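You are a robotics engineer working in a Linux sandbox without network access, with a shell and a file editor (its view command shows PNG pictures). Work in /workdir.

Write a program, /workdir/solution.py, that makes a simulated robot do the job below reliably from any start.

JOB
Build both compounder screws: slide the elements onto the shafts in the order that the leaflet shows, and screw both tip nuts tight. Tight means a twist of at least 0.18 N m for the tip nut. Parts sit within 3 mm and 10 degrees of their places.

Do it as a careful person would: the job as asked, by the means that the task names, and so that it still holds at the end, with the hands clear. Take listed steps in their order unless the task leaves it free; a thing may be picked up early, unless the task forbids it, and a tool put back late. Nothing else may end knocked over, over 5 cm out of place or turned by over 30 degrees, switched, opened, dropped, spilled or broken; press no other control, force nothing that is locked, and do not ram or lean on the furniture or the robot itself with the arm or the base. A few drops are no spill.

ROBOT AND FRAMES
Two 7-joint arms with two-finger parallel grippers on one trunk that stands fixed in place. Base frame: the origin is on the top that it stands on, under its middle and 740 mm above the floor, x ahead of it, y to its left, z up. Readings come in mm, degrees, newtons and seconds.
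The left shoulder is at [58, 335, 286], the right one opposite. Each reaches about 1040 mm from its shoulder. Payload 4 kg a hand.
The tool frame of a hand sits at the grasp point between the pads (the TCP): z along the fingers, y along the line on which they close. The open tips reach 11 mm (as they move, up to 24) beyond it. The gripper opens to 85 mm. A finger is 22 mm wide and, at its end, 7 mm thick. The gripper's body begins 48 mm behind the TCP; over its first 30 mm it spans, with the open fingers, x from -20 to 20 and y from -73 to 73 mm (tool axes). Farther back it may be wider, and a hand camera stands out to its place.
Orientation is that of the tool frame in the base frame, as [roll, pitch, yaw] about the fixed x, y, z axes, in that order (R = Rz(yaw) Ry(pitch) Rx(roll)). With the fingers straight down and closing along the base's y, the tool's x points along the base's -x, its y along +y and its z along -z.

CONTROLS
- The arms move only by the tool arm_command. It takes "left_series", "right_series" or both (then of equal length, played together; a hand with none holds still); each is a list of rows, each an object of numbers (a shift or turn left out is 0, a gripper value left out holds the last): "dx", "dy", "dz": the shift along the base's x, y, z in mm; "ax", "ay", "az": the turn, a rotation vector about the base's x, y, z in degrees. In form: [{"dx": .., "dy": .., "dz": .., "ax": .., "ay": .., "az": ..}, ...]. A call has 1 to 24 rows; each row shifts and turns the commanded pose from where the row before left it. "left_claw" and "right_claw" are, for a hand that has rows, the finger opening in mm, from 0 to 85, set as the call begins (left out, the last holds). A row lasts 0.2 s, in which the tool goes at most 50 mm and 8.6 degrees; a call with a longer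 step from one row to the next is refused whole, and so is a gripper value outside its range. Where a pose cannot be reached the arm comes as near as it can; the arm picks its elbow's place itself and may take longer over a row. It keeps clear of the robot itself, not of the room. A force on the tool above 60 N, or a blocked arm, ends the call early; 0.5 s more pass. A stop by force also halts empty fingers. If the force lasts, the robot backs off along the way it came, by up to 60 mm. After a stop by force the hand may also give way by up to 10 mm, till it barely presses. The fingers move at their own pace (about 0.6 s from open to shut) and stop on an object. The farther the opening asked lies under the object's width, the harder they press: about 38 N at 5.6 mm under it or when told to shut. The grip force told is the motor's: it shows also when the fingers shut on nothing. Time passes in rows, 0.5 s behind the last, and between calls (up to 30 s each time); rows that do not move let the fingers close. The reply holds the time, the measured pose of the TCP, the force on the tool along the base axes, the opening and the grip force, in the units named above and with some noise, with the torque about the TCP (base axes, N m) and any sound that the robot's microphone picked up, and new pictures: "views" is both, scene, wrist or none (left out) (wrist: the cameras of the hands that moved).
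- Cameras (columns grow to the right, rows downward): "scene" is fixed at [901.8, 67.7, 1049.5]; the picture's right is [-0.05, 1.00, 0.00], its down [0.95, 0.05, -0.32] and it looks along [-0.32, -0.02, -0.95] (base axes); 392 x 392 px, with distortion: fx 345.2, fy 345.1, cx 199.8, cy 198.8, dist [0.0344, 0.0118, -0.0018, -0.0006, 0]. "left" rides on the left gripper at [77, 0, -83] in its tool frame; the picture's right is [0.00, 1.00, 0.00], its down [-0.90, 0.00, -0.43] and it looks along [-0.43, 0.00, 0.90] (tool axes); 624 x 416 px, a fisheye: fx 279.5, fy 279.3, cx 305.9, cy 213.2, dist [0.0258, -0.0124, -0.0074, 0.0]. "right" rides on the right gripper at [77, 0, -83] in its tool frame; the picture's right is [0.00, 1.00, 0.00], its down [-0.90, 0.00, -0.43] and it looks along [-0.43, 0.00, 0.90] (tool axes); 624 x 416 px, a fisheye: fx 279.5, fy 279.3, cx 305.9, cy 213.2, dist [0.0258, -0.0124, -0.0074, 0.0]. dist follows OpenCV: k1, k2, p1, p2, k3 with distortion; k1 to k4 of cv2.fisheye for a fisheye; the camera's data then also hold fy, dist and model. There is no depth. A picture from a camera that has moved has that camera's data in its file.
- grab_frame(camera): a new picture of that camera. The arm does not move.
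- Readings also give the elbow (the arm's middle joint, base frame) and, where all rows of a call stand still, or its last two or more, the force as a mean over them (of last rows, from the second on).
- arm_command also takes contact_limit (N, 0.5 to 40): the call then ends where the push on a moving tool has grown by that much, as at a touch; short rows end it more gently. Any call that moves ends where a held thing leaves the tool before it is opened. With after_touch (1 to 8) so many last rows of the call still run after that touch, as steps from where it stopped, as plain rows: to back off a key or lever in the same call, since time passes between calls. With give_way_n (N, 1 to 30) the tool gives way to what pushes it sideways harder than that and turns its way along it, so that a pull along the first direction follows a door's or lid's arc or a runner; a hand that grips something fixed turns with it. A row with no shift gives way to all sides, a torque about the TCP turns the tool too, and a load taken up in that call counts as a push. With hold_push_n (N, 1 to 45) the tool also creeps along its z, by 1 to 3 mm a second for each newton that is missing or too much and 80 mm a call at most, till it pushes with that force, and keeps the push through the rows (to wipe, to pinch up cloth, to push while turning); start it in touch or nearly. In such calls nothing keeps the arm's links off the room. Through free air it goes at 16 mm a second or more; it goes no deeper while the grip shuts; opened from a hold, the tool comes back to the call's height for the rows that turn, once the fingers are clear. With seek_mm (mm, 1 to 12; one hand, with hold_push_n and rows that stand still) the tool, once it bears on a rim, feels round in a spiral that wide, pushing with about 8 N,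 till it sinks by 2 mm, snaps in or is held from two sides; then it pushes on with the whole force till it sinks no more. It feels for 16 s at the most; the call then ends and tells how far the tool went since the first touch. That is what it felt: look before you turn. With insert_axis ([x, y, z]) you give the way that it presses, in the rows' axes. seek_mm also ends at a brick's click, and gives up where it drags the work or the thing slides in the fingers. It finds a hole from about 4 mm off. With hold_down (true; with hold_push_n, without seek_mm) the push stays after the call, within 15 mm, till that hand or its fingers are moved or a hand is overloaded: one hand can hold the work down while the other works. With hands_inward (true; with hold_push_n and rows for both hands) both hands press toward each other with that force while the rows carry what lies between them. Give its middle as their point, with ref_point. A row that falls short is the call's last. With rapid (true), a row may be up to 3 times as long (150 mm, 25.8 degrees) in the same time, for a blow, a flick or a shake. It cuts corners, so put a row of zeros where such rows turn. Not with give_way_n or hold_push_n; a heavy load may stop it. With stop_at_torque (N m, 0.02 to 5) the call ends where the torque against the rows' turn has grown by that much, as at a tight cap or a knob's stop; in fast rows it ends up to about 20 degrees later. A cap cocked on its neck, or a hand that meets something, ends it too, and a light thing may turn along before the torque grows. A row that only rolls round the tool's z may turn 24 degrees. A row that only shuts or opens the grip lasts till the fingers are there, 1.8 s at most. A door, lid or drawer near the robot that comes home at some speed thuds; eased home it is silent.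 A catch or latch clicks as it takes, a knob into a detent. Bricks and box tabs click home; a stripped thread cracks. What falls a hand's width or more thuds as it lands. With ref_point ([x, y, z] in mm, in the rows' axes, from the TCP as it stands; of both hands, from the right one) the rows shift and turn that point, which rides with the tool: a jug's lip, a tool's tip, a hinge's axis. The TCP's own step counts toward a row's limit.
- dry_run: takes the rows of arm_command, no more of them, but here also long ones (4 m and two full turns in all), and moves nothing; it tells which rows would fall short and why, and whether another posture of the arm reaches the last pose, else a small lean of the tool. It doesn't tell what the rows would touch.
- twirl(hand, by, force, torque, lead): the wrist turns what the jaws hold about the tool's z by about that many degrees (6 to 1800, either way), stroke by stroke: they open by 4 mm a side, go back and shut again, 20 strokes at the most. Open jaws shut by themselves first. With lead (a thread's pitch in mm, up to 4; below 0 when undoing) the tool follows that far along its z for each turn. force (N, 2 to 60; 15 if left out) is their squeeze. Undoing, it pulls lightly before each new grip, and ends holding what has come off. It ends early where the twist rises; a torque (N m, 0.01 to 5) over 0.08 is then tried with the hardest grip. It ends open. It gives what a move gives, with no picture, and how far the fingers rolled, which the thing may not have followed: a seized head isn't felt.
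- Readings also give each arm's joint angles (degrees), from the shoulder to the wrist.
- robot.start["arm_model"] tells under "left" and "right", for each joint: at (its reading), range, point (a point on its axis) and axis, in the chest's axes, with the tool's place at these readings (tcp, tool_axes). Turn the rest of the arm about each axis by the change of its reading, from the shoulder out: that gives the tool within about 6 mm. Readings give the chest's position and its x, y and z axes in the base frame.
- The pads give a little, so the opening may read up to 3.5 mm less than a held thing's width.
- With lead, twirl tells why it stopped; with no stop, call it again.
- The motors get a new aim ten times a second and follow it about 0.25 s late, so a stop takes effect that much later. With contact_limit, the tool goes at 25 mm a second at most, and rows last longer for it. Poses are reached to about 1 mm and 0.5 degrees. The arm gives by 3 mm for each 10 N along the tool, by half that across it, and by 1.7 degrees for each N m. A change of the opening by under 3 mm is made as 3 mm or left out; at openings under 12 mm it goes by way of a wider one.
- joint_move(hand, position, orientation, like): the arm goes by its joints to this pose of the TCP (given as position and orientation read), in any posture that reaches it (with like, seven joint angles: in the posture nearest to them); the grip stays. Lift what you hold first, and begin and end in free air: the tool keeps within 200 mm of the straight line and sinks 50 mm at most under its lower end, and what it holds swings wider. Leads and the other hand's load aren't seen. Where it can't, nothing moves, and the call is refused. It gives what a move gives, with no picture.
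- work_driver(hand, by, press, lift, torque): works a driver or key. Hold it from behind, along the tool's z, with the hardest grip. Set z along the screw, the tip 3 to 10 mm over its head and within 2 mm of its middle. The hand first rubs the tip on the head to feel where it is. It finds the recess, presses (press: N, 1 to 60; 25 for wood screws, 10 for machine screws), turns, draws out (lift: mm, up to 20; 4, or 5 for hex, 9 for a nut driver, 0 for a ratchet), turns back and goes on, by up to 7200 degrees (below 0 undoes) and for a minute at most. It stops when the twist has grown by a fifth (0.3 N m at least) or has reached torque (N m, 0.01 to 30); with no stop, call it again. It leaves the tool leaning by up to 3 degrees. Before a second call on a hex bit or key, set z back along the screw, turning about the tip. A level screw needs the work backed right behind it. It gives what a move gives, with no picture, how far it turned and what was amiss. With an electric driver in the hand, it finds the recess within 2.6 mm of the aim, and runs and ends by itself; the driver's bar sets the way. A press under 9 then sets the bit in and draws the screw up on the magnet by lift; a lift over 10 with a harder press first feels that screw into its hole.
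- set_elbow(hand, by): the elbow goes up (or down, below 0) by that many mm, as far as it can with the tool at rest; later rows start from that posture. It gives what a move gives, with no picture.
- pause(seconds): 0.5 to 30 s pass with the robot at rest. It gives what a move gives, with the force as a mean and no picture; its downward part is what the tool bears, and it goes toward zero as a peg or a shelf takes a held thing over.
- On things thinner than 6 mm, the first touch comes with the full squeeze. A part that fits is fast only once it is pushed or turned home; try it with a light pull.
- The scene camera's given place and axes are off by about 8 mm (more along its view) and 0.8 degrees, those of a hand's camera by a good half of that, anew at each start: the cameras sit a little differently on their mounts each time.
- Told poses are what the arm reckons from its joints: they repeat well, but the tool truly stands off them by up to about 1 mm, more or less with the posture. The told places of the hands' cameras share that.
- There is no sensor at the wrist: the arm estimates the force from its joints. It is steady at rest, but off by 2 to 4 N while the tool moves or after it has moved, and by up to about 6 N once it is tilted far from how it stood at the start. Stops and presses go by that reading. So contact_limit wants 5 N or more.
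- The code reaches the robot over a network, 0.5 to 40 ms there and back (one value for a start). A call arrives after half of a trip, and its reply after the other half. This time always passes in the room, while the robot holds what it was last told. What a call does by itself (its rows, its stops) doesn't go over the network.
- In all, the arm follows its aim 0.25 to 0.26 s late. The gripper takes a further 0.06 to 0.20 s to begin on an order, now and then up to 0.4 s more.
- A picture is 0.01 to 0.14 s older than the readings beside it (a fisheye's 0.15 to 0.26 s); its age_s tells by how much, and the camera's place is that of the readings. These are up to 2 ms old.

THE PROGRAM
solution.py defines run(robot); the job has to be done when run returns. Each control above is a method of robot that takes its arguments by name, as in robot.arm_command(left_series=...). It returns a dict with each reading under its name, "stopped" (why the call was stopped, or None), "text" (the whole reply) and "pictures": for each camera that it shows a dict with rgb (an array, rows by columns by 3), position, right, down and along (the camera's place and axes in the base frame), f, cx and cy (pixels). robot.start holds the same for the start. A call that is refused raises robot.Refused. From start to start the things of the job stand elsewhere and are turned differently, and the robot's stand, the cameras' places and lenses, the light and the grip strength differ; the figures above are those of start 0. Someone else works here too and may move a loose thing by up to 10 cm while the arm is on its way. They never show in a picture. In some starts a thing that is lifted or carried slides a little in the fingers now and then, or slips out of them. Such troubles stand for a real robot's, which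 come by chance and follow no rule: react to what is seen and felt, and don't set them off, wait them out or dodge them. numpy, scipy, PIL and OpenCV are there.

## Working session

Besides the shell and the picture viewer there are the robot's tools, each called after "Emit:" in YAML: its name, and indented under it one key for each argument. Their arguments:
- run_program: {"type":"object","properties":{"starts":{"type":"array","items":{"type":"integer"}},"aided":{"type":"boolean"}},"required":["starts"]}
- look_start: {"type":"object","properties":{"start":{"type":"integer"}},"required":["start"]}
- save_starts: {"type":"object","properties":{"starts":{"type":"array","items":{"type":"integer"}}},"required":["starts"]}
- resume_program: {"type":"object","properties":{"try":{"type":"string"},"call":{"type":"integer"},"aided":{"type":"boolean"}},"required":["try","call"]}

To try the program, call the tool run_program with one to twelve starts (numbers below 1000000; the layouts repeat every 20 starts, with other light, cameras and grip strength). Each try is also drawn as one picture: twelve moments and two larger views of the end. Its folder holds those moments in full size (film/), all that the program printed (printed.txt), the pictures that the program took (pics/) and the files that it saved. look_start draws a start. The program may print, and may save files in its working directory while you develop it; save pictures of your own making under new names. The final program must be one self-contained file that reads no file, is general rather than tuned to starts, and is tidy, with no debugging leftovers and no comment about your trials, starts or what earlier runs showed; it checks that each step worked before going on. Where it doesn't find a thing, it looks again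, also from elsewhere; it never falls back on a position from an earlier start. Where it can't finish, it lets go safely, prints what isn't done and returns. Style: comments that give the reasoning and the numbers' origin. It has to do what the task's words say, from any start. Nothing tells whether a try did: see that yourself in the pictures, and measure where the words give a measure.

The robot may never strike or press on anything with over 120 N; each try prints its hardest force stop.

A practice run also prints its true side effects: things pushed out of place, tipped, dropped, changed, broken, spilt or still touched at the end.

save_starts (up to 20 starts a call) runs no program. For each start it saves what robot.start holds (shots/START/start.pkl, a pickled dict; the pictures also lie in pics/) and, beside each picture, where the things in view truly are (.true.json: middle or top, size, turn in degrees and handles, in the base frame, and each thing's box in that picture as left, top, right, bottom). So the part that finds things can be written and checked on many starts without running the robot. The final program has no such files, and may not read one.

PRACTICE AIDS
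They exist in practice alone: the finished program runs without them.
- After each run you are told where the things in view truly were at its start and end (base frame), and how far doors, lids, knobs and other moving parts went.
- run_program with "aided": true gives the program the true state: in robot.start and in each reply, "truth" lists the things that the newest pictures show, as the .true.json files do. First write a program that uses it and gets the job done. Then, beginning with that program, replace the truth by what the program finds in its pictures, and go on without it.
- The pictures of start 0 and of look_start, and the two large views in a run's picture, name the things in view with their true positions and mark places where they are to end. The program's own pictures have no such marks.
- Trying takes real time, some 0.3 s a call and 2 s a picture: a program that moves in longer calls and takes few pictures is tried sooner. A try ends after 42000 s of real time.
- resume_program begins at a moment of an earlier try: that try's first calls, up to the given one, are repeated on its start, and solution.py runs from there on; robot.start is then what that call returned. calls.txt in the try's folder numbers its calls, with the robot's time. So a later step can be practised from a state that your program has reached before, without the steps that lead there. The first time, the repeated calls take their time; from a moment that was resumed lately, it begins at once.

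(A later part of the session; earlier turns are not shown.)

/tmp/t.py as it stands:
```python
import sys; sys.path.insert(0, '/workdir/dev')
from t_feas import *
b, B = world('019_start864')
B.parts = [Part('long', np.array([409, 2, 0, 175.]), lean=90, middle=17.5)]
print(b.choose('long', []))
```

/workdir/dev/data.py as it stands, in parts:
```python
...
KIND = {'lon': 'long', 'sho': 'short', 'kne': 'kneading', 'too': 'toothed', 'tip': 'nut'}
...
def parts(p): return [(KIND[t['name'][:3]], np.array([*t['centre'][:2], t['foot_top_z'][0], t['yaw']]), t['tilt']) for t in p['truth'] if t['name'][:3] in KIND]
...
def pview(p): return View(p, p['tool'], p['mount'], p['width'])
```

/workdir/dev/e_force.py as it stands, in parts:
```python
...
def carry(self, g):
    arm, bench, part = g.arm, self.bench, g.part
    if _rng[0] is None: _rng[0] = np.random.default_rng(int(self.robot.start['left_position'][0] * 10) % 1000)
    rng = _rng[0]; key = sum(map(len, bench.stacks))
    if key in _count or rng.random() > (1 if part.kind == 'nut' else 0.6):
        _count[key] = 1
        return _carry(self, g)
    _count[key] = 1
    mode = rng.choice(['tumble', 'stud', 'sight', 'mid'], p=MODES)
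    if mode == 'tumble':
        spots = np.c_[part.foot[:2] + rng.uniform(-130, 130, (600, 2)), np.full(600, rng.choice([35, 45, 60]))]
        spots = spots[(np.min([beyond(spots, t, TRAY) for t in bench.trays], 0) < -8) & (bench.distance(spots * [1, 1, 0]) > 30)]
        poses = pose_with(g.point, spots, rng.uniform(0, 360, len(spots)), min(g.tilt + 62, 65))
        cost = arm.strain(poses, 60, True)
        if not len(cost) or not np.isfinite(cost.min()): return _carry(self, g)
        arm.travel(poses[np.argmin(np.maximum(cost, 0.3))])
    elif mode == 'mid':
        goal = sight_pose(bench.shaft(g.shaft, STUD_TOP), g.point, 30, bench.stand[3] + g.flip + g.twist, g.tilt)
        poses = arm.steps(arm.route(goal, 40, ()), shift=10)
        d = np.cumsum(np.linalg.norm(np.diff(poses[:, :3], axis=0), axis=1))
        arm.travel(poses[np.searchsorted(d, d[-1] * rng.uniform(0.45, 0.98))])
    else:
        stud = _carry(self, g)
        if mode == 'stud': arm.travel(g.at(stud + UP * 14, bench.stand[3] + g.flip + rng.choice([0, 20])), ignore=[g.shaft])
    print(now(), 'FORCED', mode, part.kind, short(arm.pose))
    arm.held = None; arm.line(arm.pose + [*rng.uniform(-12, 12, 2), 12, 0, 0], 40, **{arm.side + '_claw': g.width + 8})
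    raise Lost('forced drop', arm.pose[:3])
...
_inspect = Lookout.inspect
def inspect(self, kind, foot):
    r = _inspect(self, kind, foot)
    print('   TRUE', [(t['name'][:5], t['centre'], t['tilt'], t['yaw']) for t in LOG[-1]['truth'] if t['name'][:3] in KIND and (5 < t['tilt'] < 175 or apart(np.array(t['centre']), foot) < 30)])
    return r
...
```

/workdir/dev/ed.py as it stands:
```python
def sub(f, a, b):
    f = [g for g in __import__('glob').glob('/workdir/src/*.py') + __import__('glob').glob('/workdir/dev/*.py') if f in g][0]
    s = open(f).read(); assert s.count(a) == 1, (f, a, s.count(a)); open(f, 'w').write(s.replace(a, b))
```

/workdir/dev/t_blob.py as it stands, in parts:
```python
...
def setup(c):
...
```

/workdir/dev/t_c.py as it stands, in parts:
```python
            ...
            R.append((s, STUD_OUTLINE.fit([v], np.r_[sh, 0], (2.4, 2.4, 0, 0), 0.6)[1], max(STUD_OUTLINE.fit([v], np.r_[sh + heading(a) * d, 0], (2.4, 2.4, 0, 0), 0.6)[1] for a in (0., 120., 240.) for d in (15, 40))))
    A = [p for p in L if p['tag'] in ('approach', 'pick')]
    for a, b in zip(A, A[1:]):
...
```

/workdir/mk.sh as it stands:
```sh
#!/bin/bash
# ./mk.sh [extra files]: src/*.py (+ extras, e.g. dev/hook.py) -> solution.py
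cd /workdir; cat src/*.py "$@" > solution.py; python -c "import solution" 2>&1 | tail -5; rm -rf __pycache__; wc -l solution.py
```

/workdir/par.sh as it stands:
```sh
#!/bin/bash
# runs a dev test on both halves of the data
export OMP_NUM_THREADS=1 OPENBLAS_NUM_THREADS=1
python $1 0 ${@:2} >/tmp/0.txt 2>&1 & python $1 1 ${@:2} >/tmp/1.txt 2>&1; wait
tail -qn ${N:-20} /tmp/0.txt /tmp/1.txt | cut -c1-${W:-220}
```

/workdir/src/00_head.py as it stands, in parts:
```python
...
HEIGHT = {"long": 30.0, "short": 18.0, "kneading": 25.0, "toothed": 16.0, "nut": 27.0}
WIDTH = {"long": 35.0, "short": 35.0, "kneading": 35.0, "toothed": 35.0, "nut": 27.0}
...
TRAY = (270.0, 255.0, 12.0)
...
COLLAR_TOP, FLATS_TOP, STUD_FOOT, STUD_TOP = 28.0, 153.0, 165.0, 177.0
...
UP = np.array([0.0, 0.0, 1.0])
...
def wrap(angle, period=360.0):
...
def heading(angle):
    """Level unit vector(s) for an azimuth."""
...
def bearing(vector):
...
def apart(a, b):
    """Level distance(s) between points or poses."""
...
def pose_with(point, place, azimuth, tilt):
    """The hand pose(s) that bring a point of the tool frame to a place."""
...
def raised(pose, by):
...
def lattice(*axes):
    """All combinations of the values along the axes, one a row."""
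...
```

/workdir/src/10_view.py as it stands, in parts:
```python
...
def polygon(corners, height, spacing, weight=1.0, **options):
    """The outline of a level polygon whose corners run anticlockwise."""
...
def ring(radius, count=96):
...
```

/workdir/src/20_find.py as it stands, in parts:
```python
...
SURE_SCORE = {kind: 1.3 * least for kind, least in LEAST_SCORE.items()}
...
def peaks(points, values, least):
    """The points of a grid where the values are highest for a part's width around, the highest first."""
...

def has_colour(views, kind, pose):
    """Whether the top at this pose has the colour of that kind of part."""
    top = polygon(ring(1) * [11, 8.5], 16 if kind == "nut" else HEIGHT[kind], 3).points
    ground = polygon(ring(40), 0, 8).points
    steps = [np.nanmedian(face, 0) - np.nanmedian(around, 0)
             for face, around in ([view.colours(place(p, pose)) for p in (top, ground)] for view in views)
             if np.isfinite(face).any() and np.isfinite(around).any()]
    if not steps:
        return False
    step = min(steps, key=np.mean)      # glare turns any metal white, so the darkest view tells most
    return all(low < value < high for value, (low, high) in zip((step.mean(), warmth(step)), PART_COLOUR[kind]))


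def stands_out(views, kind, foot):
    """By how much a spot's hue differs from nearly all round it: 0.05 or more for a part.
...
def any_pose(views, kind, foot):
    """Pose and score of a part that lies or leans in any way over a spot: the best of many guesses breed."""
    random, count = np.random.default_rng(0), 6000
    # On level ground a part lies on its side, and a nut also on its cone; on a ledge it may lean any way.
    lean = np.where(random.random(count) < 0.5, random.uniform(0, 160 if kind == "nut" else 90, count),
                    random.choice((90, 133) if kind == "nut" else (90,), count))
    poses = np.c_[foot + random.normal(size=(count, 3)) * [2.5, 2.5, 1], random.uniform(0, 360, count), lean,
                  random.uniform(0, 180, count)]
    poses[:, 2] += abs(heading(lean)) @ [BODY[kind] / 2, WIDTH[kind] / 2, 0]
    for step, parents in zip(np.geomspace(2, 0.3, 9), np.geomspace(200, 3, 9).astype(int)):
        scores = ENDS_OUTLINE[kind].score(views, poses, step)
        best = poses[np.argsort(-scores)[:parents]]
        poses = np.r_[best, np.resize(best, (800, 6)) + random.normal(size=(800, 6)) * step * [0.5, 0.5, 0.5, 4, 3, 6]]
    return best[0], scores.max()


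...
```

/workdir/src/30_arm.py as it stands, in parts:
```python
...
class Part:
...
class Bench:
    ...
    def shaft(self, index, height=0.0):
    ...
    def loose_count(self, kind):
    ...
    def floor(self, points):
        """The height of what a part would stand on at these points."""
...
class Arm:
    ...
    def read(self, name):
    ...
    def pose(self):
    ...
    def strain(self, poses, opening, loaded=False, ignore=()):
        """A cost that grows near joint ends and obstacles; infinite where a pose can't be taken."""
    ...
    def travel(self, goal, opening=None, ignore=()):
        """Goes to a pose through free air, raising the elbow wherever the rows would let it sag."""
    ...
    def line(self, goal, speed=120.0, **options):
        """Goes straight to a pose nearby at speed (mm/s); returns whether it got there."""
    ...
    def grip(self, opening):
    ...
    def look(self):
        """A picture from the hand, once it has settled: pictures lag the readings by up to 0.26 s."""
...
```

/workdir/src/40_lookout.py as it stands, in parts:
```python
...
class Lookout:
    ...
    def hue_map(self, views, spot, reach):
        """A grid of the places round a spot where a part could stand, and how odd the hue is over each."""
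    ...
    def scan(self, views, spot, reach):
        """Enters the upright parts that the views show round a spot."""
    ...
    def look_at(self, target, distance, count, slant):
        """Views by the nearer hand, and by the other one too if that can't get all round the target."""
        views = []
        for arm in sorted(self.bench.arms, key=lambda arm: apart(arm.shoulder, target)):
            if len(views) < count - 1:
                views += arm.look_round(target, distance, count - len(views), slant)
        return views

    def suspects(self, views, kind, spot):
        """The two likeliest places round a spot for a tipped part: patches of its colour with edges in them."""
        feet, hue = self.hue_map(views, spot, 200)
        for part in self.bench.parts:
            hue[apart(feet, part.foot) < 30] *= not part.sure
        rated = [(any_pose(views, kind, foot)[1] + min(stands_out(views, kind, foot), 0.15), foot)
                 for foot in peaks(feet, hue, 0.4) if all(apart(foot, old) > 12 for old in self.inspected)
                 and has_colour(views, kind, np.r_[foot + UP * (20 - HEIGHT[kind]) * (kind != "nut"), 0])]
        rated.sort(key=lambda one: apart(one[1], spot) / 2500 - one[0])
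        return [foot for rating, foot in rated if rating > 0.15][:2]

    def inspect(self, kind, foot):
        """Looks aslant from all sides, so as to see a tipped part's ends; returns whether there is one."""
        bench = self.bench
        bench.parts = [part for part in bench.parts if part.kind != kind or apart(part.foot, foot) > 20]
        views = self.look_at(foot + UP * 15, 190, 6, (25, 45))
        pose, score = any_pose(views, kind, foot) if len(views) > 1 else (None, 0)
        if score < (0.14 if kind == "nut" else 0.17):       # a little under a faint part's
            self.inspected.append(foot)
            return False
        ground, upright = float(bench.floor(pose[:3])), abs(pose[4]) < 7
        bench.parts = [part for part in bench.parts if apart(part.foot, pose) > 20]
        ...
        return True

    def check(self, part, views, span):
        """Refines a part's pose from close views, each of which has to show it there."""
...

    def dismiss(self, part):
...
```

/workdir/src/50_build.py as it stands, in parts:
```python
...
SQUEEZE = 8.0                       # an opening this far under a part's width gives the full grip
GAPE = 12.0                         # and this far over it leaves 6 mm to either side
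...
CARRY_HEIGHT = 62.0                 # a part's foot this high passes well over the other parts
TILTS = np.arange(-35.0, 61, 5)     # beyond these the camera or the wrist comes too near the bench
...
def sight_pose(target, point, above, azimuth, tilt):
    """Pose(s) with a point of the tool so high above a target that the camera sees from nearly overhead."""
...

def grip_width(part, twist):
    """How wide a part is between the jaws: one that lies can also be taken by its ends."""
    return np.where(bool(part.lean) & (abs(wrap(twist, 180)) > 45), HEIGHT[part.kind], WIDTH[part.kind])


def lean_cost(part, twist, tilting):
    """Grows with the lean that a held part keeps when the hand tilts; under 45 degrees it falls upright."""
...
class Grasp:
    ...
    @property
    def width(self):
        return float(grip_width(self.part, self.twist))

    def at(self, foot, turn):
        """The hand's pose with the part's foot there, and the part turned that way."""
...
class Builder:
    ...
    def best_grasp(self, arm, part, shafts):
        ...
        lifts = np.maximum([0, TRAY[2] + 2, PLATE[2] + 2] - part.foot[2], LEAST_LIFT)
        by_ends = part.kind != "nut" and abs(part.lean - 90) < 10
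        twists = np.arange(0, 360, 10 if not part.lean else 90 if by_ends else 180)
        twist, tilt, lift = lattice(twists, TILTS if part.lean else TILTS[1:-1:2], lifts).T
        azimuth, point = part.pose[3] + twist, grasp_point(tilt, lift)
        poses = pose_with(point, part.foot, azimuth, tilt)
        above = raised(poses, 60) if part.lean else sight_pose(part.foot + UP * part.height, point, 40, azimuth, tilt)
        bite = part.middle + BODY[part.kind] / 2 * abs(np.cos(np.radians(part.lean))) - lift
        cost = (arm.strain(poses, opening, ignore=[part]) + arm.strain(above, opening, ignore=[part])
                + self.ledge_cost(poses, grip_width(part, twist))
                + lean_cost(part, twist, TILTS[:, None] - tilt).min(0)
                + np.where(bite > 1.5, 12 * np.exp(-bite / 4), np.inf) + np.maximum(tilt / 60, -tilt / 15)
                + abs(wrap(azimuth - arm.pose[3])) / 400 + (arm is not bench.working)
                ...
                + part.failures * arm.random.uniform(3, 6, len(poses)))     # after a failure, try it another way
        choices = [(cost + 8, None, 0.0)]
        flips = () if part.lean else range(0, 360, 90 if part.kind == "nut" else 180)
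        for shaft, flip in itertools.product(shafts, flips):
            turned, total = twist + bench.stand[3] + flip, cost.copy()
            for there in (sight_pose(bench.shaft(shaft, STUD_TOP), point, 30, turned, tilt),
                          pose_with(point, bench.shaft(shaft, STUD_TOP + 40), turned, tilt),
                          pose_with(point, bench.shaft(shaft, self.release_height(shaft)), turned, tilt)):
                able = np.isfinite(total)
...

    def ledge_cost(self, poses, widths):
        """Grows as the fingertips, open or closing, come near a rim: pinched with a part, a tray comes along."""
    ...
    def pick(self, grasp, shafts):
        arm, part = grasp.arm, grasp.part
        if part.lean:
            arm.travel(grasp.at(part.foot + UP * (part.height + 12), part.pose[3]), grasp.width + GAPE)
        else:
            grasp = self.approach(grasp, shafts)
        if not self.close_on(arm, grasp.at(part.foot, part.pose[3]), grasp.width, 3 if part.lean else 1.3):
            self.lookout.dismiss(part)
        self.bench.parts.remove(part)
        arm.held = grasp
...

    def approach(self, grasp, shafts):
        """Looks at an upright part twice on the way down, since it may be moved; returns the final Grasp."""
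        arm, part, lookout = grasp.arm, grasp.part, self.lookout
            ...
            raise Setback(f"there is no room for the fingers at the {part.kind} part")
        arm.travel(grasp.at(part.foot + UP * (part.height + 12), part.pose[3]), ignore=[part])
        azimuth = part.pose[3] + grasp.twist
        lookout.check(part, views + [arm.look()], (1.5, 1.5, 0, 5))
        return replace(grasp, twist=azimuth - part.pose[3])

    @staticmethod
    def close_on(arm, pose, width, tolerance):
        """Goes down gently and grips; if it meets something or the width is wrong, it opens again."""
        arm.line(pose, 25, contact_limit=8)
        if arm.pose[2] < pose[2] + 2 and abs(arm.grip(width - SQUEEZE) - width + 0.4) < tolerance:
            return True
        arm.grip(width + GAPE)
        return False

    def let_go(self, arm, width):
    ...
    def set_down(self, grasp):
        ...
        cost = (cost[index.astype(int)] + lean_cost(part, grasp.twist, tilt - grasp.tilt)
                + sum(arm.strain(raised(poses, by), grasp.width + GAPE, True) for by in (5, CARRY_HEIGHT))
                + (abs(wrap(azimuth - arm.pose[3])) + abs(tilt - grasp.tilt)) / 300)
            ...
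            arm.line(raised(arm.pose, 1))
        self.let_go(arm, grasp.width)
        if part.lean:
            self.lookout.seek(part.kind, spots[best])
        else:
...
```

```bash
cd /workdir && cat > /tmp/e5.py <<'EOF'
import sys; sys.path.insert(0, '/workdir/dev')
from ed import sub
sub('50_build', '''def grip_width(part, twist):
    """How wide a part is between the jaws: one that lies can also be taken by its ends."""
    return np.where(bool(part.lean) & (abs(wrap(twist, 180)) > 45), HEIGHT[part.kind], WIDTH[part.kind])
''', '''def grip_span(part, twist):
    """How much room a part takes between the jaws, as a cylinder whose axis may lean toward them."""
    toward = abs(np.sin(np.radians(part.lean)) * np.sin(np.radians(twist)))
    return HEIGHT[part.kind] * toward + WIDTH[part.kind] * np.sqrt(1 - toward ** 2)
''')
sub('50_build', '''    def width(self):
        return float(grip_width(self.part, self.twist))
''', '''    def span(self):
        return float(grip_span(self.part, self.twist))

    @property
    def width(self):
        """The least that the jaws may close to, since they turn a tipped part that they take askew."""
        return float(grip_span(self.part, np.array([np.floor(self.twist / 90), np.ceil(self.twist / 90)]) * 90).min())
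''')
sub('50_build', '''        by_ends = part.kind != "nut" and abs(part.lean - 90) < 10
        twists = np.arange(0, 360, 10 if not part.lean else 90 if by_ends else 180)
        twist, tilt, lift = lattice(twists, TILTS if part.lean else TILTS[1:-1:2], lifts).T
''', '''        twist, tilt, lift = lattice(np.arange(0, 360, 10), TILTS if part.lean else TILTS[1::2], lifts).T
''')
sub('50_build', '''        above = raised(poses, 60) if part.lean else sight_pose(part.foot + UP * part.height, point, 40, azimuth, tilt)
''', '')
sub('50_build', '''        cost = (arm.strain(poses, opening, ignore=[part]) + arm.strain(above, opening, ignore=[part])
                + self.ledge_cost(poses, grip_width(part, twist))
                + lean_cost(part, twist, TILTS[:, None] - tilt).min(0)
''', '''        # A tipped part is best taken square across; a nut's cone gives no hold at all.
        askew = abs(np.sin(np.radians(twist if part.kind == "nut" else 2 * twist))) * bool(part.lean)
        cost = (sum(arm.strain(raised(poses, by), opening, ignore=[part]) for by in (0, CARRY_HEIGHT))
                + self.ledge_cost(poses, grip_span(part, twist))
                + lean_cost(part, twist, TILTS[:, None] - tilt).min(0) + 40 * askew
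''')
sub('50_build', '''        choices = [(cost + 8, None, 0.0)]
''', '''        choices = [(cost + 10, None, 0.0)]
        cost += arm.strain(sight_pose(part.foot + UP * part.height, point, 40, azimuth, tilt), opening, ignore=[part])
''')
sub('50_build', '''            turned, total = twist + bench.stand[3] + flip, cost.copy()
            for there in (sight_pose(bench.shaft(shaft, STUD_TOP), point, 30, turned, tilt),
                          pose_with(point, bench.shaft(shaft, STUD_TOP + 40), turned, tilt),
''', '''            turned = twist + bench.stand[3] + flip
            sight = sight_pose(bench.shaft(shaft, STUD_TOP), point, 30, turned, tilt)
            # The way is best short, and not over the nook behind the shafts, where a part is hard to get back.
            behind = (bench.stand[:3] - sight[:, :3]) @ heading(bench.leaflet[3])
            total = cost + (apart(sight, part.foot) + behind) / 150
            for there in (sight, pose_with(point, bench.shaft(shaft, STUD_TOP + 40), turned, tilt),
''')
sub('50_build', '''        if part.lean:
            arm.travel(grasp.at(part.foot + UP * (part.height + 12), part.pose[3]), grasp.width + GAPE)
        else:
            grasp = self.approach(grasp, shafts)
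        if not self.close_on(arm, grasp.at(part.foot, part.pose[3]), grasp.width, 3 if part.lean else 1.3):
            self.lookout.dismiss(part)
''', '''        views = []
        if grasp.shaft is not None:
            grasp, views = self.take_aim(grasp, shafts)
        arm.travel(grasp.at(part.foot + UP * (part.height + 12), part.pose[3]), grasp.span + GAPE, ignore=[part])
        if not part.lean:           # a last look, since it may have been moved meanwhile
            azimuth = part.pose[3] + grasp.twist
            self.lookout.check(part, views + [arm.look()], (1.5, 1.5, 0, 5) if views else (5, 5, 0, 90))
            grasp = replace(grasp, twist=azimuth - part.pose[3])
        if not self.close_on(arm, grasp.at(part.foot, part.pose[3]), grasp.width,
                             grasp.span - grasp.width + 3 if part.lean else 1.3):
            self.lookout.dismiss(part)
''')
sub('50_build', '''    def approach(self, grasp, shafts):
        """Looks at an upright part twice on the way down, since it may be moved; returns the final Grasp."""''', '''    def take_aim(self, grasp, shafts):
        """Looks at an upright part from overhead; returns the Grasp that suits what it sees, and the views."""''')
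sub('50_build', '''        arm.travel(grasp.at(part.foot + UP * (part.height + 12), part.pose[3]), ignore=[part])
        azimuth = part.pose[3] + grasp.twist
        lookout.check(part, views + [arm.look()], (1.5, 1.5, 0, 5))
        return replace(grasp, twist=azimuth - part.pose[3])
''', '''        return grasp, views
''')
sub('50_build', '''        arm.line(pose, 25, contact_limit=8)
        if arm.pose[2] < pose[2] + 2 and abs(arm.grip(width - SQUEEZE) - width + 0.4) < tolerance:
            return True
        arm.grip(width + GAPE)
''', '''        opening = arm.opening
        arm.line(pose, 25, contact_limit=8)
        # The pads give by about 0.4 mm.
        if arm.pose[2] < pose[2] + 2 and -min(tolerance, 3) < arm.grip(width - SQUEEZE) + 0.4 - width < tolerance:
            return True
        arm.grip(opening)
''')
sub('50_build', '''        self.let_go(arm, grasp.width)
        if part.lean:''', '''        self.let_go(arm, grasp.span)
        if part.lean:''')
sub('50_build', "arm.strain(raised(poses, by), grasp.width + GAPE, True)", "arm.strain(raised(poses, by), grasp.span + GAPE, True)")
# colour against the bench, also for a part on the plate
sub('20_find', '''def has_colour(views, kind, pose):
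    """Whether the top at this pose has the colour of that kind of part."""
    top = polygon(ring(1) * [11, 8.5], 16 if kind == "nut" else HEIGHT[kind], 3).points
    ground = polygon(ring(40), 0, 8).points
''', '''def has_colour(views, kind, pose, height):
    """Whether what lies so high over this pose has the colour of that kind of part."""
    top = polygon(ring(1) * [11, 8.5], 16 if kind == "nut" else height, 3).points
    ground = polygon(ring(130 if pose[2] > TRAY[2] else 40), 0, 8).points       # wood or tray, not the plate
''')
sub('20_find', "has_colour(views, kind, pose)\n", "has_colour(views, kind, pose, HEIGHT[kind])\n")
sub('20_find', "random, count = np.random.default_rng(0), 6000", "random, count = np.random.default_rng(0), 12000")
sub('20_find', "* [2.5, 2.5, 1]", "* [3.5, 3.5, 1]")
sub('40_look', '''        feet, hue = self.hue_map(views, spot, 200)
        for part in self.bench.parts:
            hue[apart(feet, part.foot) < 30] *= not part.sure
        rated = [(any_pose(views, kind, foot)[1] + min(stands_out(views, kind, foot), 0.15), foot)
                 for foot in peaks(feet, hue, 0.4) if all(apart(foot, old) > 12 for old in self.inspected)
                 and has_colour(views, kind, np.r_[foot + UP * (20 - HEIGHT[kind]) * (kind != "nut"), 0])]
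''', '''        rated = [(any_pose(views, kind, foot)[1] + min(stands_out(views, kind, foot), 0.15), foot)
                 for foot in peaks(*self.hue_map(views, spot, 200), 0.4)
                 if all(apart(foot, old) > 12 for old in self.inspected) and not self.taken(foot)
                 and has_colour(views, kind, np.r_[foot, 0], 20)]
''')
sub('40_look', '''    def suspects(self''', '''    def taken(self, spot):
        """Whether a known part or a shaft leaves no room for a part at this spot."""
        things = [part.foot for part in self.bench.parts if part.sure] + [self.bench.shaft(i) for i in (0, 1)]
        return any(apart(spot, thing) < 24 for thing in things)

    def suspects(self''')
sub('40_look', '''        if score < (0.14 if kind == "nut" else 0.17):       # a little under a faint part's''', '''        if score < (0.14 if kind == "nut" else 0.17) or self.taken(pose):     # a little under a faint part's''')
EOF
python /tmp/e5.py; sed -i "s/'approach', 'pick'/'approach', 'take_aim', 'pick'/" dev/t_c.py; python /tmp/t.py | cut -c1-600; export OMP_NUM_THREADS=1 OPENBLAS_NUM_THREADS=1; (timeout 560 python dev/t_feas.py 0 019_start918 > /tmp/f0 2>&1 & timeout 560 python dev/t_feas.py 0 019_start864 > /tmp/f1 2>&1; wait); sed -n 4,9p /tmp/f0; echo; sed -n 4,9p /tmp/f1
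```

```text
Grasp(arm=<data.Arm object at 0x7fa986c439d0>, part=Part(kind='long', pose=array([409.,   2.,   0., 175.]), score=1.0, lean=90, middle=17.5, failures=0), twist=np.float64(340.0), tilt=np.float64(55.0), lift=np.float64(14.0), shaft=None, flip=0.0)
 . . . # # X X . . . . . . . .    |  . . . # # X X . . . . . . . .
 # . . # . # # # # # # . # # #    |  # . . # . # # # # # # . # # #
 # . . # # # # . X X . # . # #    |  # . . # # # # . X X . # . # #
 # . . # # # # X # # # # . # .    |  # . . # # # # X # # # # . # .
 # . . # . . . . # # # # . # #    |  # . . # . . . . # # # # . # #
 # . . . # # # # # # . # . # #    |  # . . . # # # # # # . # . # #

 . . . . . X . . . . . . . . .    |  . . . . . X . . . . . . . . .
 # # # # # # # # # # # # . . .    |  # # # # # # # # # # # # . . .
 . . # # # # # . X # . # . . #    |  . . # # # # # . X # . # . . #
 . . # # # # # X # # # # . . .    |  . . # # # # # X # # # # . . .
 . . # # . # . . # # # # . . .    |  . . # # . # . . # # # # . . .
 . . # # # # # # # # # # . . .    |  . . # # # # # # # # # # . . .
```

```bash
cd /workdir && cat > dev/t_kind.py <<'EOF'
from t_blob import *
for i, c in enumerate(C):
    if i % 2 != int(sys.argv[1]): continue
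    b, lo, t = setup(c); kind = KIND[c['t2']['name'][:3]]
    b.area = np.r_[np.mean(b.trays, 0)[:3], bearing(b.trays[1] - b.trays[0])]
    V = [pview(p) for p in c['far']]
    b.parts = []; lo.scan(V, t * [1, 1, 0], 200)
    s = lo.suspects(V, kind, t * [1, 1, 0])
    V = [pview(p) for p in c['close']]; foot = np.r_[t[:2] + [3, -3], b.floor(t)]
    print('%2d' % i, kind[:5], int(c['t2']['tilt']), [int(apart(f, t)) for f in s], *['%s %.2f' % (k[0], any_pose(V, k, foot)[1]) for k in HEIGHT if has_colour(V, k, np.r_[foot, 0], 20)])
EOF
timeout 570 bash par.sh dev/t_kind.py
```

```text
 0 long 90 [1, 206] l 0.26 s 0.17 n 0.15
 2 tooth 65 [2] t 0.25
 4 long 90 [3, 208] l 0.28 n 0.15
 6 nut 133 [3, 204] l 0.13 n 0.23
 8 long 90 [2, 145] l 0.23 n 0.13
10 nut 133 [2, 201] l 0.19 s 0.20 n 0.29
12 knead 90 [1] k 0.40
14 long 90 [1] l 0.20 s 0.15 n 0.13
16 long 90 [1] l 0.22 s 0.14 n 0.13
18 short 90 [189, 2] l 0.18 s 0.19 n 0.16
20 nut 133 [5] l 0.15 s 0.15 n 0.24
22 short 90 [2, 91] s 0.26
24 tooth 90 [1, 202] s 0.25 t 0.31
26 long 90 [2, 177] l 0.24 s 0.16 n 0.15
 1 short 90 [1, 161] s 0.21
 3 nut 133 [3] l 0.19 s 0.20 n 0.28
 5 short 90 [1, 131] s 0.25
 7 long 90 [2, 134] l 0.21 s 0.16 n 0.14
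 9 tooth 36 [0] t 0.40
11 long 90 [2] l 0.22 s 0.15 n 0.14
13 nut 92 [202] l 0.12 n 0.16
15 knead 90 [3] k 0.31
17 short 90 [1, 51] s 0.21
19 knead 90 [3] k 0.28
21 long 90 [4, 144] l 0.24 s 0.20 n 0.15
23 knead 90 [2] k 0.32
25 nut 90 [3, 236] l 0.14 s 0.14 n 0.21
27 short 90 [3, 94] s 0.22
```

```bash
cd /workdir && python - <<'EOF'
s = open('/workdir/src/40_lookout.py').read()
a, b = s.index('    def inspect'), s.index('    def check')
s = s[:a] + '''    def inspect(self, wanted, foot):
        """Looks aslant from all sides, so as to see a tipped part's ends; returns whether it is of the wanted kind."""
        bench = self.bench
        bench.parts = [part for part in bench.parts if part.kind != wanted or apart(part.foot, foot) > 20]
        self.inspected.append(foot)
        views = self.look_at(foot + UP * 15, 190, 6, (25, 45))
        if len(views) < 2:
            return False
        fits = {kind: any_pose(views, kind, foot) for kind in HEIGHT
                if kind == wanted or bench.loose_count(kind) and has_colour(views, kind, np.r_[foot, 0], 20)}
        kind = max(fits, key=lambda kind: fits[kind][1] + 0.015 * (kind == wanted))
        pose, score = fits[kind]
        if score < (0.14 if kind == "nut" else 0.17) or self.taken(pose):     # a little under a faint part's
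            return False
        self.inspected.pop()
        ground, upright = float(bench.floor(pose[:3])), abs(pose[4]) < 7
        bench.parts = [part for part in bench.parts if apart(part.foot, pose) > 20]
        bench.parts.append(Part(kind, np.r_[pose[:2], ground, pose[3] + upright * pose[5]],
                                max(score, SURE_SCORE[kind]), 0.0 if upright else pose[4], pose[2] - ground))
        return kind == wanted

''' + s[b:]
open('/workdir/src/40_lookout.py', 'w').write(s)
import sys; sys.path.insert(0, '/workdir/dev')
from ed import sub
sub('e_force', "arm.held = None; arm.line(arm.pose + [*rng.uniform(-12, 12, 2), 12, 0, 0], 40, **{arm.side + '_claw': g.width + 8})", "arm.held = None; arm.grip(g.width + 8)")
sub('e_force', "rng.uniform(0.45, 0.98)", "rng.uniform(0.55, 0.98)")
EOF
bash mk.sh dev/hook.py dev/e_force.py
```

```text
1692 solution.py
```

Emit:
run_program:
  starts: [864,876,918,939]
  aided: true

```text
start 864: the program ran to its end; ended at 2672 s after 989 calls; force stops 0; side effects: cs mix41 on the floor; cs long30 was dropped, not set down; cs mix41 was dropped, not set down; cs long31 was dropped, not set down; cs knead20 was dropped, not set down; cs mix40 was dropped, not set down; picture: runs/022_start864/film.png
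truly, at the start (base frame, mm): screw shaft stand middle [412.0, 89.0, 88.0], turned -143.0 degrees; long conveying element middle [379.0, -182.0, 19.0], turned -74.0 degrees; long conveying element middle [625.0, 302.0, 19.0], turned -139.0 degrees; short conveying element middle [267.0, -46.0, 13.0], turned -69.0 degrees; short conveying element middle [161.0, -141.0, 13.0], turned -17.0 degrees; kneading block middle [429.0, -133.0, 17.0], turned -47.0 degrees; kneading block middle [849.0, 326.0, 17.0], turned 59.0 degrees; long conveying element middle [308.0, -153.0, 19.0], turned 113.0 degrees; long conveying element middle [700.0, 331.0, 19.0], turned -125.0 degrees; toothed mixing element middle [640.0, 360.0, 12.0], turned 132.0 degrees; toothed mixing element middle [822.0, 184.0, 8.0], turned 164.0 degrees; short conveying element middle [595.0, 237.0, 13.0], turned 99.0 degrees; short conveying element middle [260.0, -197.0, 13.0], turned -56.0 degrees; tip nut middle [751.0, 158.0, 18.0], turned 106.0 degrees; tip nut middle [247.0, -335.0, 14.0], turned -64.0 degrees; compounder screw leaflet middle [323.0, 292.0, 133.0], turned 44.0 degrees
truly, at the end (base frame, mm): screw shaft stand middle [412.0, 89.0, 88.0], turned -143.0 degrees; long conveying element middle [372.0, 59.0, 43.0], turned -140.0 degrees; long conveying element middle [451.0, 119.0, 43.0], turned 36.0 degrees; short conveying element middle [267.0, -46.0, 13.0], turned -69.0 degrees; short conveying element middle [161.0, -141.0, 13.0], turned -17.0 degrees; kneading block middle [372.0, 59.0, 89.0], turned -143.0 degrees; kneading block middle [451.0, 119.0, 89.0], turned -141.0 degrees; long conveying element middle [372.0, 59.0, 116.0], turned -145.0 degrees; long conveying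 element middle [451.0, 119.0, 116.0], turned 36.0 degrees; toothed mixing element middle [451.0, 119.0, 139.0], turned 39.0 degrees; toothed mixing element middle [552.0, -108.0, -732.0], turned 161.0 degrees; short conveying element middle [451.0, 119.0, 67.0], turned 35.0 degrees; short conveying element middle [372.0, 59.0, 67.0], turned -143.0 degrees; tip nut middle [751.0, 158.0, 18.0], turned 106.0 degrees; tip nut middle [247.0, -335.0, 14.0], turned -64.0 degrees; compounder screw leaflet middle [323.0, 292.0, 133.0], turned 44.0 degrees

start 876: the program ran to its end; ended at 1941 s after 732 calls; force stops 0; side effects: cs long30 on the floor; cs long00 was dropped, not set down; cs knead21 was dropped, not set down; picture: runs/022_start876/film.png
truly, at the start (base frame, mm): screw shaft stand middle [443.0, 125.0, 88.0], turned 53.0 degrees; long conveying element middle [279.0, -176.0, 19.0], turned -96.0 degrees; long conveying element middle [633.0, 152.0, 15.0], turned 38.0 degrees; short conveying element middle [254.0, -49.0, 13.0], turned -86.0 degrees; short conveying element middle [404.0, -238.0, 9.0], turned 160.0 degrees; kneading block middle [184.0, -154.0, 17.0], turned -39.0 degrees; kneading block middle [680.0, 397.0, 17.0], turned 60.0 degrees; long conveying element middle [371.0, -78.0, 19.0], turned 52.0 degrees; long conveying element middle [640.0, 328.0, 19.0], turned 60.0 degrees; toothed mixing element middle [800.0, 304.0, 12.0], turned 4.0 degrees; toothed mixing element middle [769.0, 440.0, 8.0], turned 117.0 degrees; short conveying element middle [711.0, 271.0, 13.0], turned -122.0 degrees; short conveying element middle [321.0, -236.0, 13.0], turned -10.0 degrees; tip nut middle [730.0, 184.0, 18.0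], turned 60.0 degrees; tip nut middle [141.0, -227.0, 14.0], turned 114.0 degrees; compounder screw leaflet middle [234.0, 224.0, 133.0], turned 48.0 degrees
truly, at the end (base frame, mm): screw shaft stand middle [443.0, 125.0, 88.0], turned 53.0 degrees; long conveying element middle [413.0, 85.0, 116.0], turned 56.0 degrees; long conveying element middle [413.0, 85.0, 43.0], turned 57.0 degrees; short conveying element middle [413.0, 85.0, 67.0], turned -125.0 degrees; short conveying element middle [404.0, -238.0, 9.0], turned 160.0 degrees; kneading block middle [413.0, 85.0, 89.0], turned -129.0 degrees; kneading block middle [474.0, 167.0, 169.0], turned 58.0 degrees; long conveying element middle [1183.0, -811.0, -723.0], turned 134.0 degrees; long conveying element middle [473.0, 166.0, 43.0], turned -126.0 degrees; toothed mixing element middle [800.0, 304.0, 12.0], turned 4.0 degrees; toothed mixing element middle [769.0, 440.0, 8.0], turned 117.0 degrees; short conveying element middle [473.0, 166.0, 67.0], turned 55.0 degrees; short conveying element middle [321.0, -236.0, 13.0], turned -10.0 degrees; tip nut middle [730.0, 184.0, 18.0], turned 60.0 degrees; tip nut middle [141.0, -227.0, 14.0], turned 114.0 degrees

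start 918: the program ran to its end; ended at 1819 s after 716 calls; force stops 0; side effects: cs short50 on the floor; cs long01 was dropped, not set down; cs mix40 was dropped, not set down; cs knead20 was dropped, not set down; cs long30 was dropped, not set down; cs short10 was dropped, not set down; picture: runs/022_start918/film.png
truly, at the start (base frame, mm): screw shaft stand middle [450.0, 146.0, 88.0], turned 29.0 degrees; long conveying element middle [260.0, -102.0, 19.0], turned 7.0 degrees; long conveying element middle [708.0, 243.0, 19.0], turned 20.0 degrees; short conveying element middle [420.0, -121.0, 13.0], turned 122.0 degrees; short conveying element middle [136.0, -220.0, 9.0], turned 179.0 degrees; kneading block middle [286.0, -19.0, 17.0], turned -69.0 degrees; kneading block middle [766.0, 456.0, 13.0], turned -49.0 degrees; long conveying element middle [338.0, -83.0, 19.0], turned -151.0 degrees; long conveying element middle [660.0, 379.0, 19.0], turned -102.0 degrees; toothed mixing element middle [777.0, 237.0, 12.0], turned 49.0 degrees; toothed mixing element middle [758.0, 375.0, 12.0], turned 176.0 degrees; short conveying element middle [597.0, 129.0, 9.0], turned -42.0 degrees; short conveying element middle [310.0, -232.0, 13.0], turned -144.0 degrees; tip nut middle [723.0, 140.0, 18.0], turned -134.0 degrees; tip nut middle [211.0, -201.0, 18.0], turned -35.0 degrees; compounder screw leaflet middle [288.0, 272.0, 133.0], turned 39.0 degrees
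truly, at the end (base frame, mm): screw shaft stand middle [450.0, 146.0, 88.0], turned 29.0 degrees; long conveying element middle [407.0, 122.0, 116.0], turned -151.0 degrees; long conveying element middle [494.0, 171.0, 43.0], turned -149.0 degrees; short conveying element middle [438.0, 107.0, 28.0], turned 25.0 degrees; short conveying element middle [494.0, 171.0, 67.0], turned 25.0 degrees; kneading block middle [407.0, 122.0, 89.0], turned 31.0 degrees; kneading block middle [494.0, 171.0, 89.0], turned 26.0 degrees; long conveying element middle [407.0, 122.0, 43.0], turned 26.0 degrees; long conveying element middle [494.0, 171.0, 116.0], turned 27.0 degrees; toothed mixing element middle [466.0, 151.0, 27.0], turned -148.0 degrees; toothed mixing element middle [494.0, 171.0, 139.0], turned 31.0 degrees; short conveying element middle [1126.0, -823.0, -723.0], turned 81.0 degrees; short conveying element middle [407.0, 122.0, 67.0], turned -154.0 degrees; tip nut middle [723.0, 140.0, 18.0], turned -134.0 degrees; tip nut middle [211.0, -201.0, 18.0], turned -35.0 degrees; compounder screw leaflet middle [288.0, 272.0, 133.0], turned 39.0 degrees

start 939: the program ran to its end; ended at 3097 s after 1050 calls; force stops 0; side effects: cs mix41 was dropped, not set down; cs tip0 was dropped, not set down; cs long30 was dropped, not set down; cs short51 was dropped, not set down; cs long00 was dropped, not set down; picture: runs/022_start939/film.png
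truly, at the start (base frame, mm): screw shaft stand middle [441.0, 112.0, 88.0], turned -157.0 degrees; long conveying element middle [230.0, -95.0, 19.0], turned 45.0 degrees; long conveying element middle [703.0, 264.0, 19.0], turned -85.0 degrees; short conveying element middle [301.0, -210.0, 13.0], turned 30.0 degrees; short conveying element middle [174.0, -156.0, 13.0], turned 80.0 degrees; kneading block middle [386.0, -124.0, 17.0], turned -127.0 degrees; kneading block middle [670.0, 449.0, 13.0], turned -39.0 degrees; long conveying element middle [271.0, -136.0, 19.0], turned -103.0 degrees; long conveying element middle [736.0, 360.0, 19.0], turned 117.0 degrees; toothed mixing element middle [767.0, 230.0, 12.0], turned 45.0 degrees; toothed mixing element middle [808.0, 313.0, 12.0], turned 143.0 degrees; short conveying element middle [626.0, 135.0, 9.0], turned -45.0 degrees; short conveying element middle [272.0, -41.0, 13.0], turned -100.0 degrees; tip nut middle [711.0, 173.0, 18.0], turned 45.0 degrees; tip nut middle [395.0, -246.0, 14.0], turned -155.0 degrees; compounder screw leaflet middle [301.0, 273.0, 133.0], turned 44.0 degrees
truly, at the end (base frame, mm): screw shaft stand middle [441.0, 112.0, 88.0], turned -157.0 degrees; long conveying element middle [395.0, 92.0, 116.0], turned -155.0 degrees; long conveying element middle [395.0, 92.0, 43.0], turned 23.0 degrees; short conveying element middle [395.0, 92.0, 156.0], turned -161.0 degrees; short conveying element middle [487.0, 132.0, 156.0], turned 20.0 degrees; kneading block middle [395.0, 92.0, 88.0], turned -155.0 degrees; kneading block middle [487.0, 132.0, 88.0], turned 21.0 degrees; long conveying element middle [487.0, 132.0, 116.0], turned -158.0 degrees; long conveying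 element middle [487.0, 132.0, 43.0], turned 27.0 degrees; toothed mixing element middle [487.0, 132.0, 139.0], turned -155.0 degrees; toothed mixing element middle [395.0, 92.0, 139.0], turned 22.0 degrees; short conveying element middle [487.0, 132.0, 67.0], turned -157.0 degrees; short conveying element middle [395.0, 92.0, 67.0], turned 19.0 degrees; tip nut middle [487.0, 132.0, 178.0], turned -141.0 degrees; tip nut middle [395.0, 92.0, 178.0], turned 157.0 degrees; compounder screw leaflet middle [300.0, 274.0, 133.0], turned 44.0 degrees
```

```bash
cd /workdir; for s in 876 918; do echo == $s; grep -E "FORCED|RAISED|left the tool|search_shaft|Giving" runs/022_start$s/printed.txt | grep -v " check " | sed -E 's/ F \[[^]]*\] q \[[^]]*\]//; s/the held thing.*pose is n.?//' | cut -c1-140 | head -24; done
```

```text
== 876
    NOTE 154 r arm_c [385.6, -50.5, 147.3] w 27.2  8 (right hand): 
154 carry (<r long[370.6, -77.7, 4.0, 51.7]/0.57/0 az273 t0 l17 s0 f180>) RAISED Lost('the part slipped out of the fingers')
    NOTE 234 r arm_c [522.2, 130.2, 202.1] w 27.2  5 (right hand): {'heard': 'thud'}
234 carry (<r long[633.6, 151.8, 0.0, 37.1]/0.66/0 az78 t20 l14 s1 f0>) RAISED Lost('the part slipped out of the fingers')
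356 FORCED mid long [390.9, -12.1, 223.3, 66.7, -0.0]
448 pick (<l long[409.3, -31.5, 0.0, 225.8]/0.35/0/LEAN89m17 az406 t45 l4 sNone f0.0> (0)) RAISED Lost('the long part is not where it was se
740 FORCED mid kneading [570.1, 281.4, 186.6, -124.1, 0.0]
    NOTE 851 l arm_c [569.9, 279.8, 94.2] w 27.5  3 (left hand):  
851 pick (<l kneading[571.3, 280.1, 4.0, 331.5]/0.52/0/LEAN17m17 az331 t0 l10 sNone f0.0> (1)) RAISED Lost('the part slipped out of the fing
1105 FORCED mid long [398.5, -0.6, 224.2, 93.0, -0.0]
Giving up: no long part is to be found within reach.
== 918
159 FORCED mid long [397.3, 29.3, 220.5, 65.7, 0.0]
244 FORCED stud long [493.6, 170.7, 223.5, -150.5, 0.0]
270 search_shaft (long 1) -> None
285 FORCED mid short [538.0, 106.3, 216.6, 110.3, -0.1]
1404 FORCED mid short [444.8, 106.4, 241.0, 26.0, 20.0]
1489 FORCED mid kneading [398.8, 42.3, 225.9, 84.1, -0.0]
1567 FORCED sight kneading [524.0, 117.8, 235.4, 119.0, 9.9]
1756 FORCED sight toothed [464.6, 140.9, 235.6, -161.3, 10.3]
Giving up: no toothed part is to be found within reach.
```

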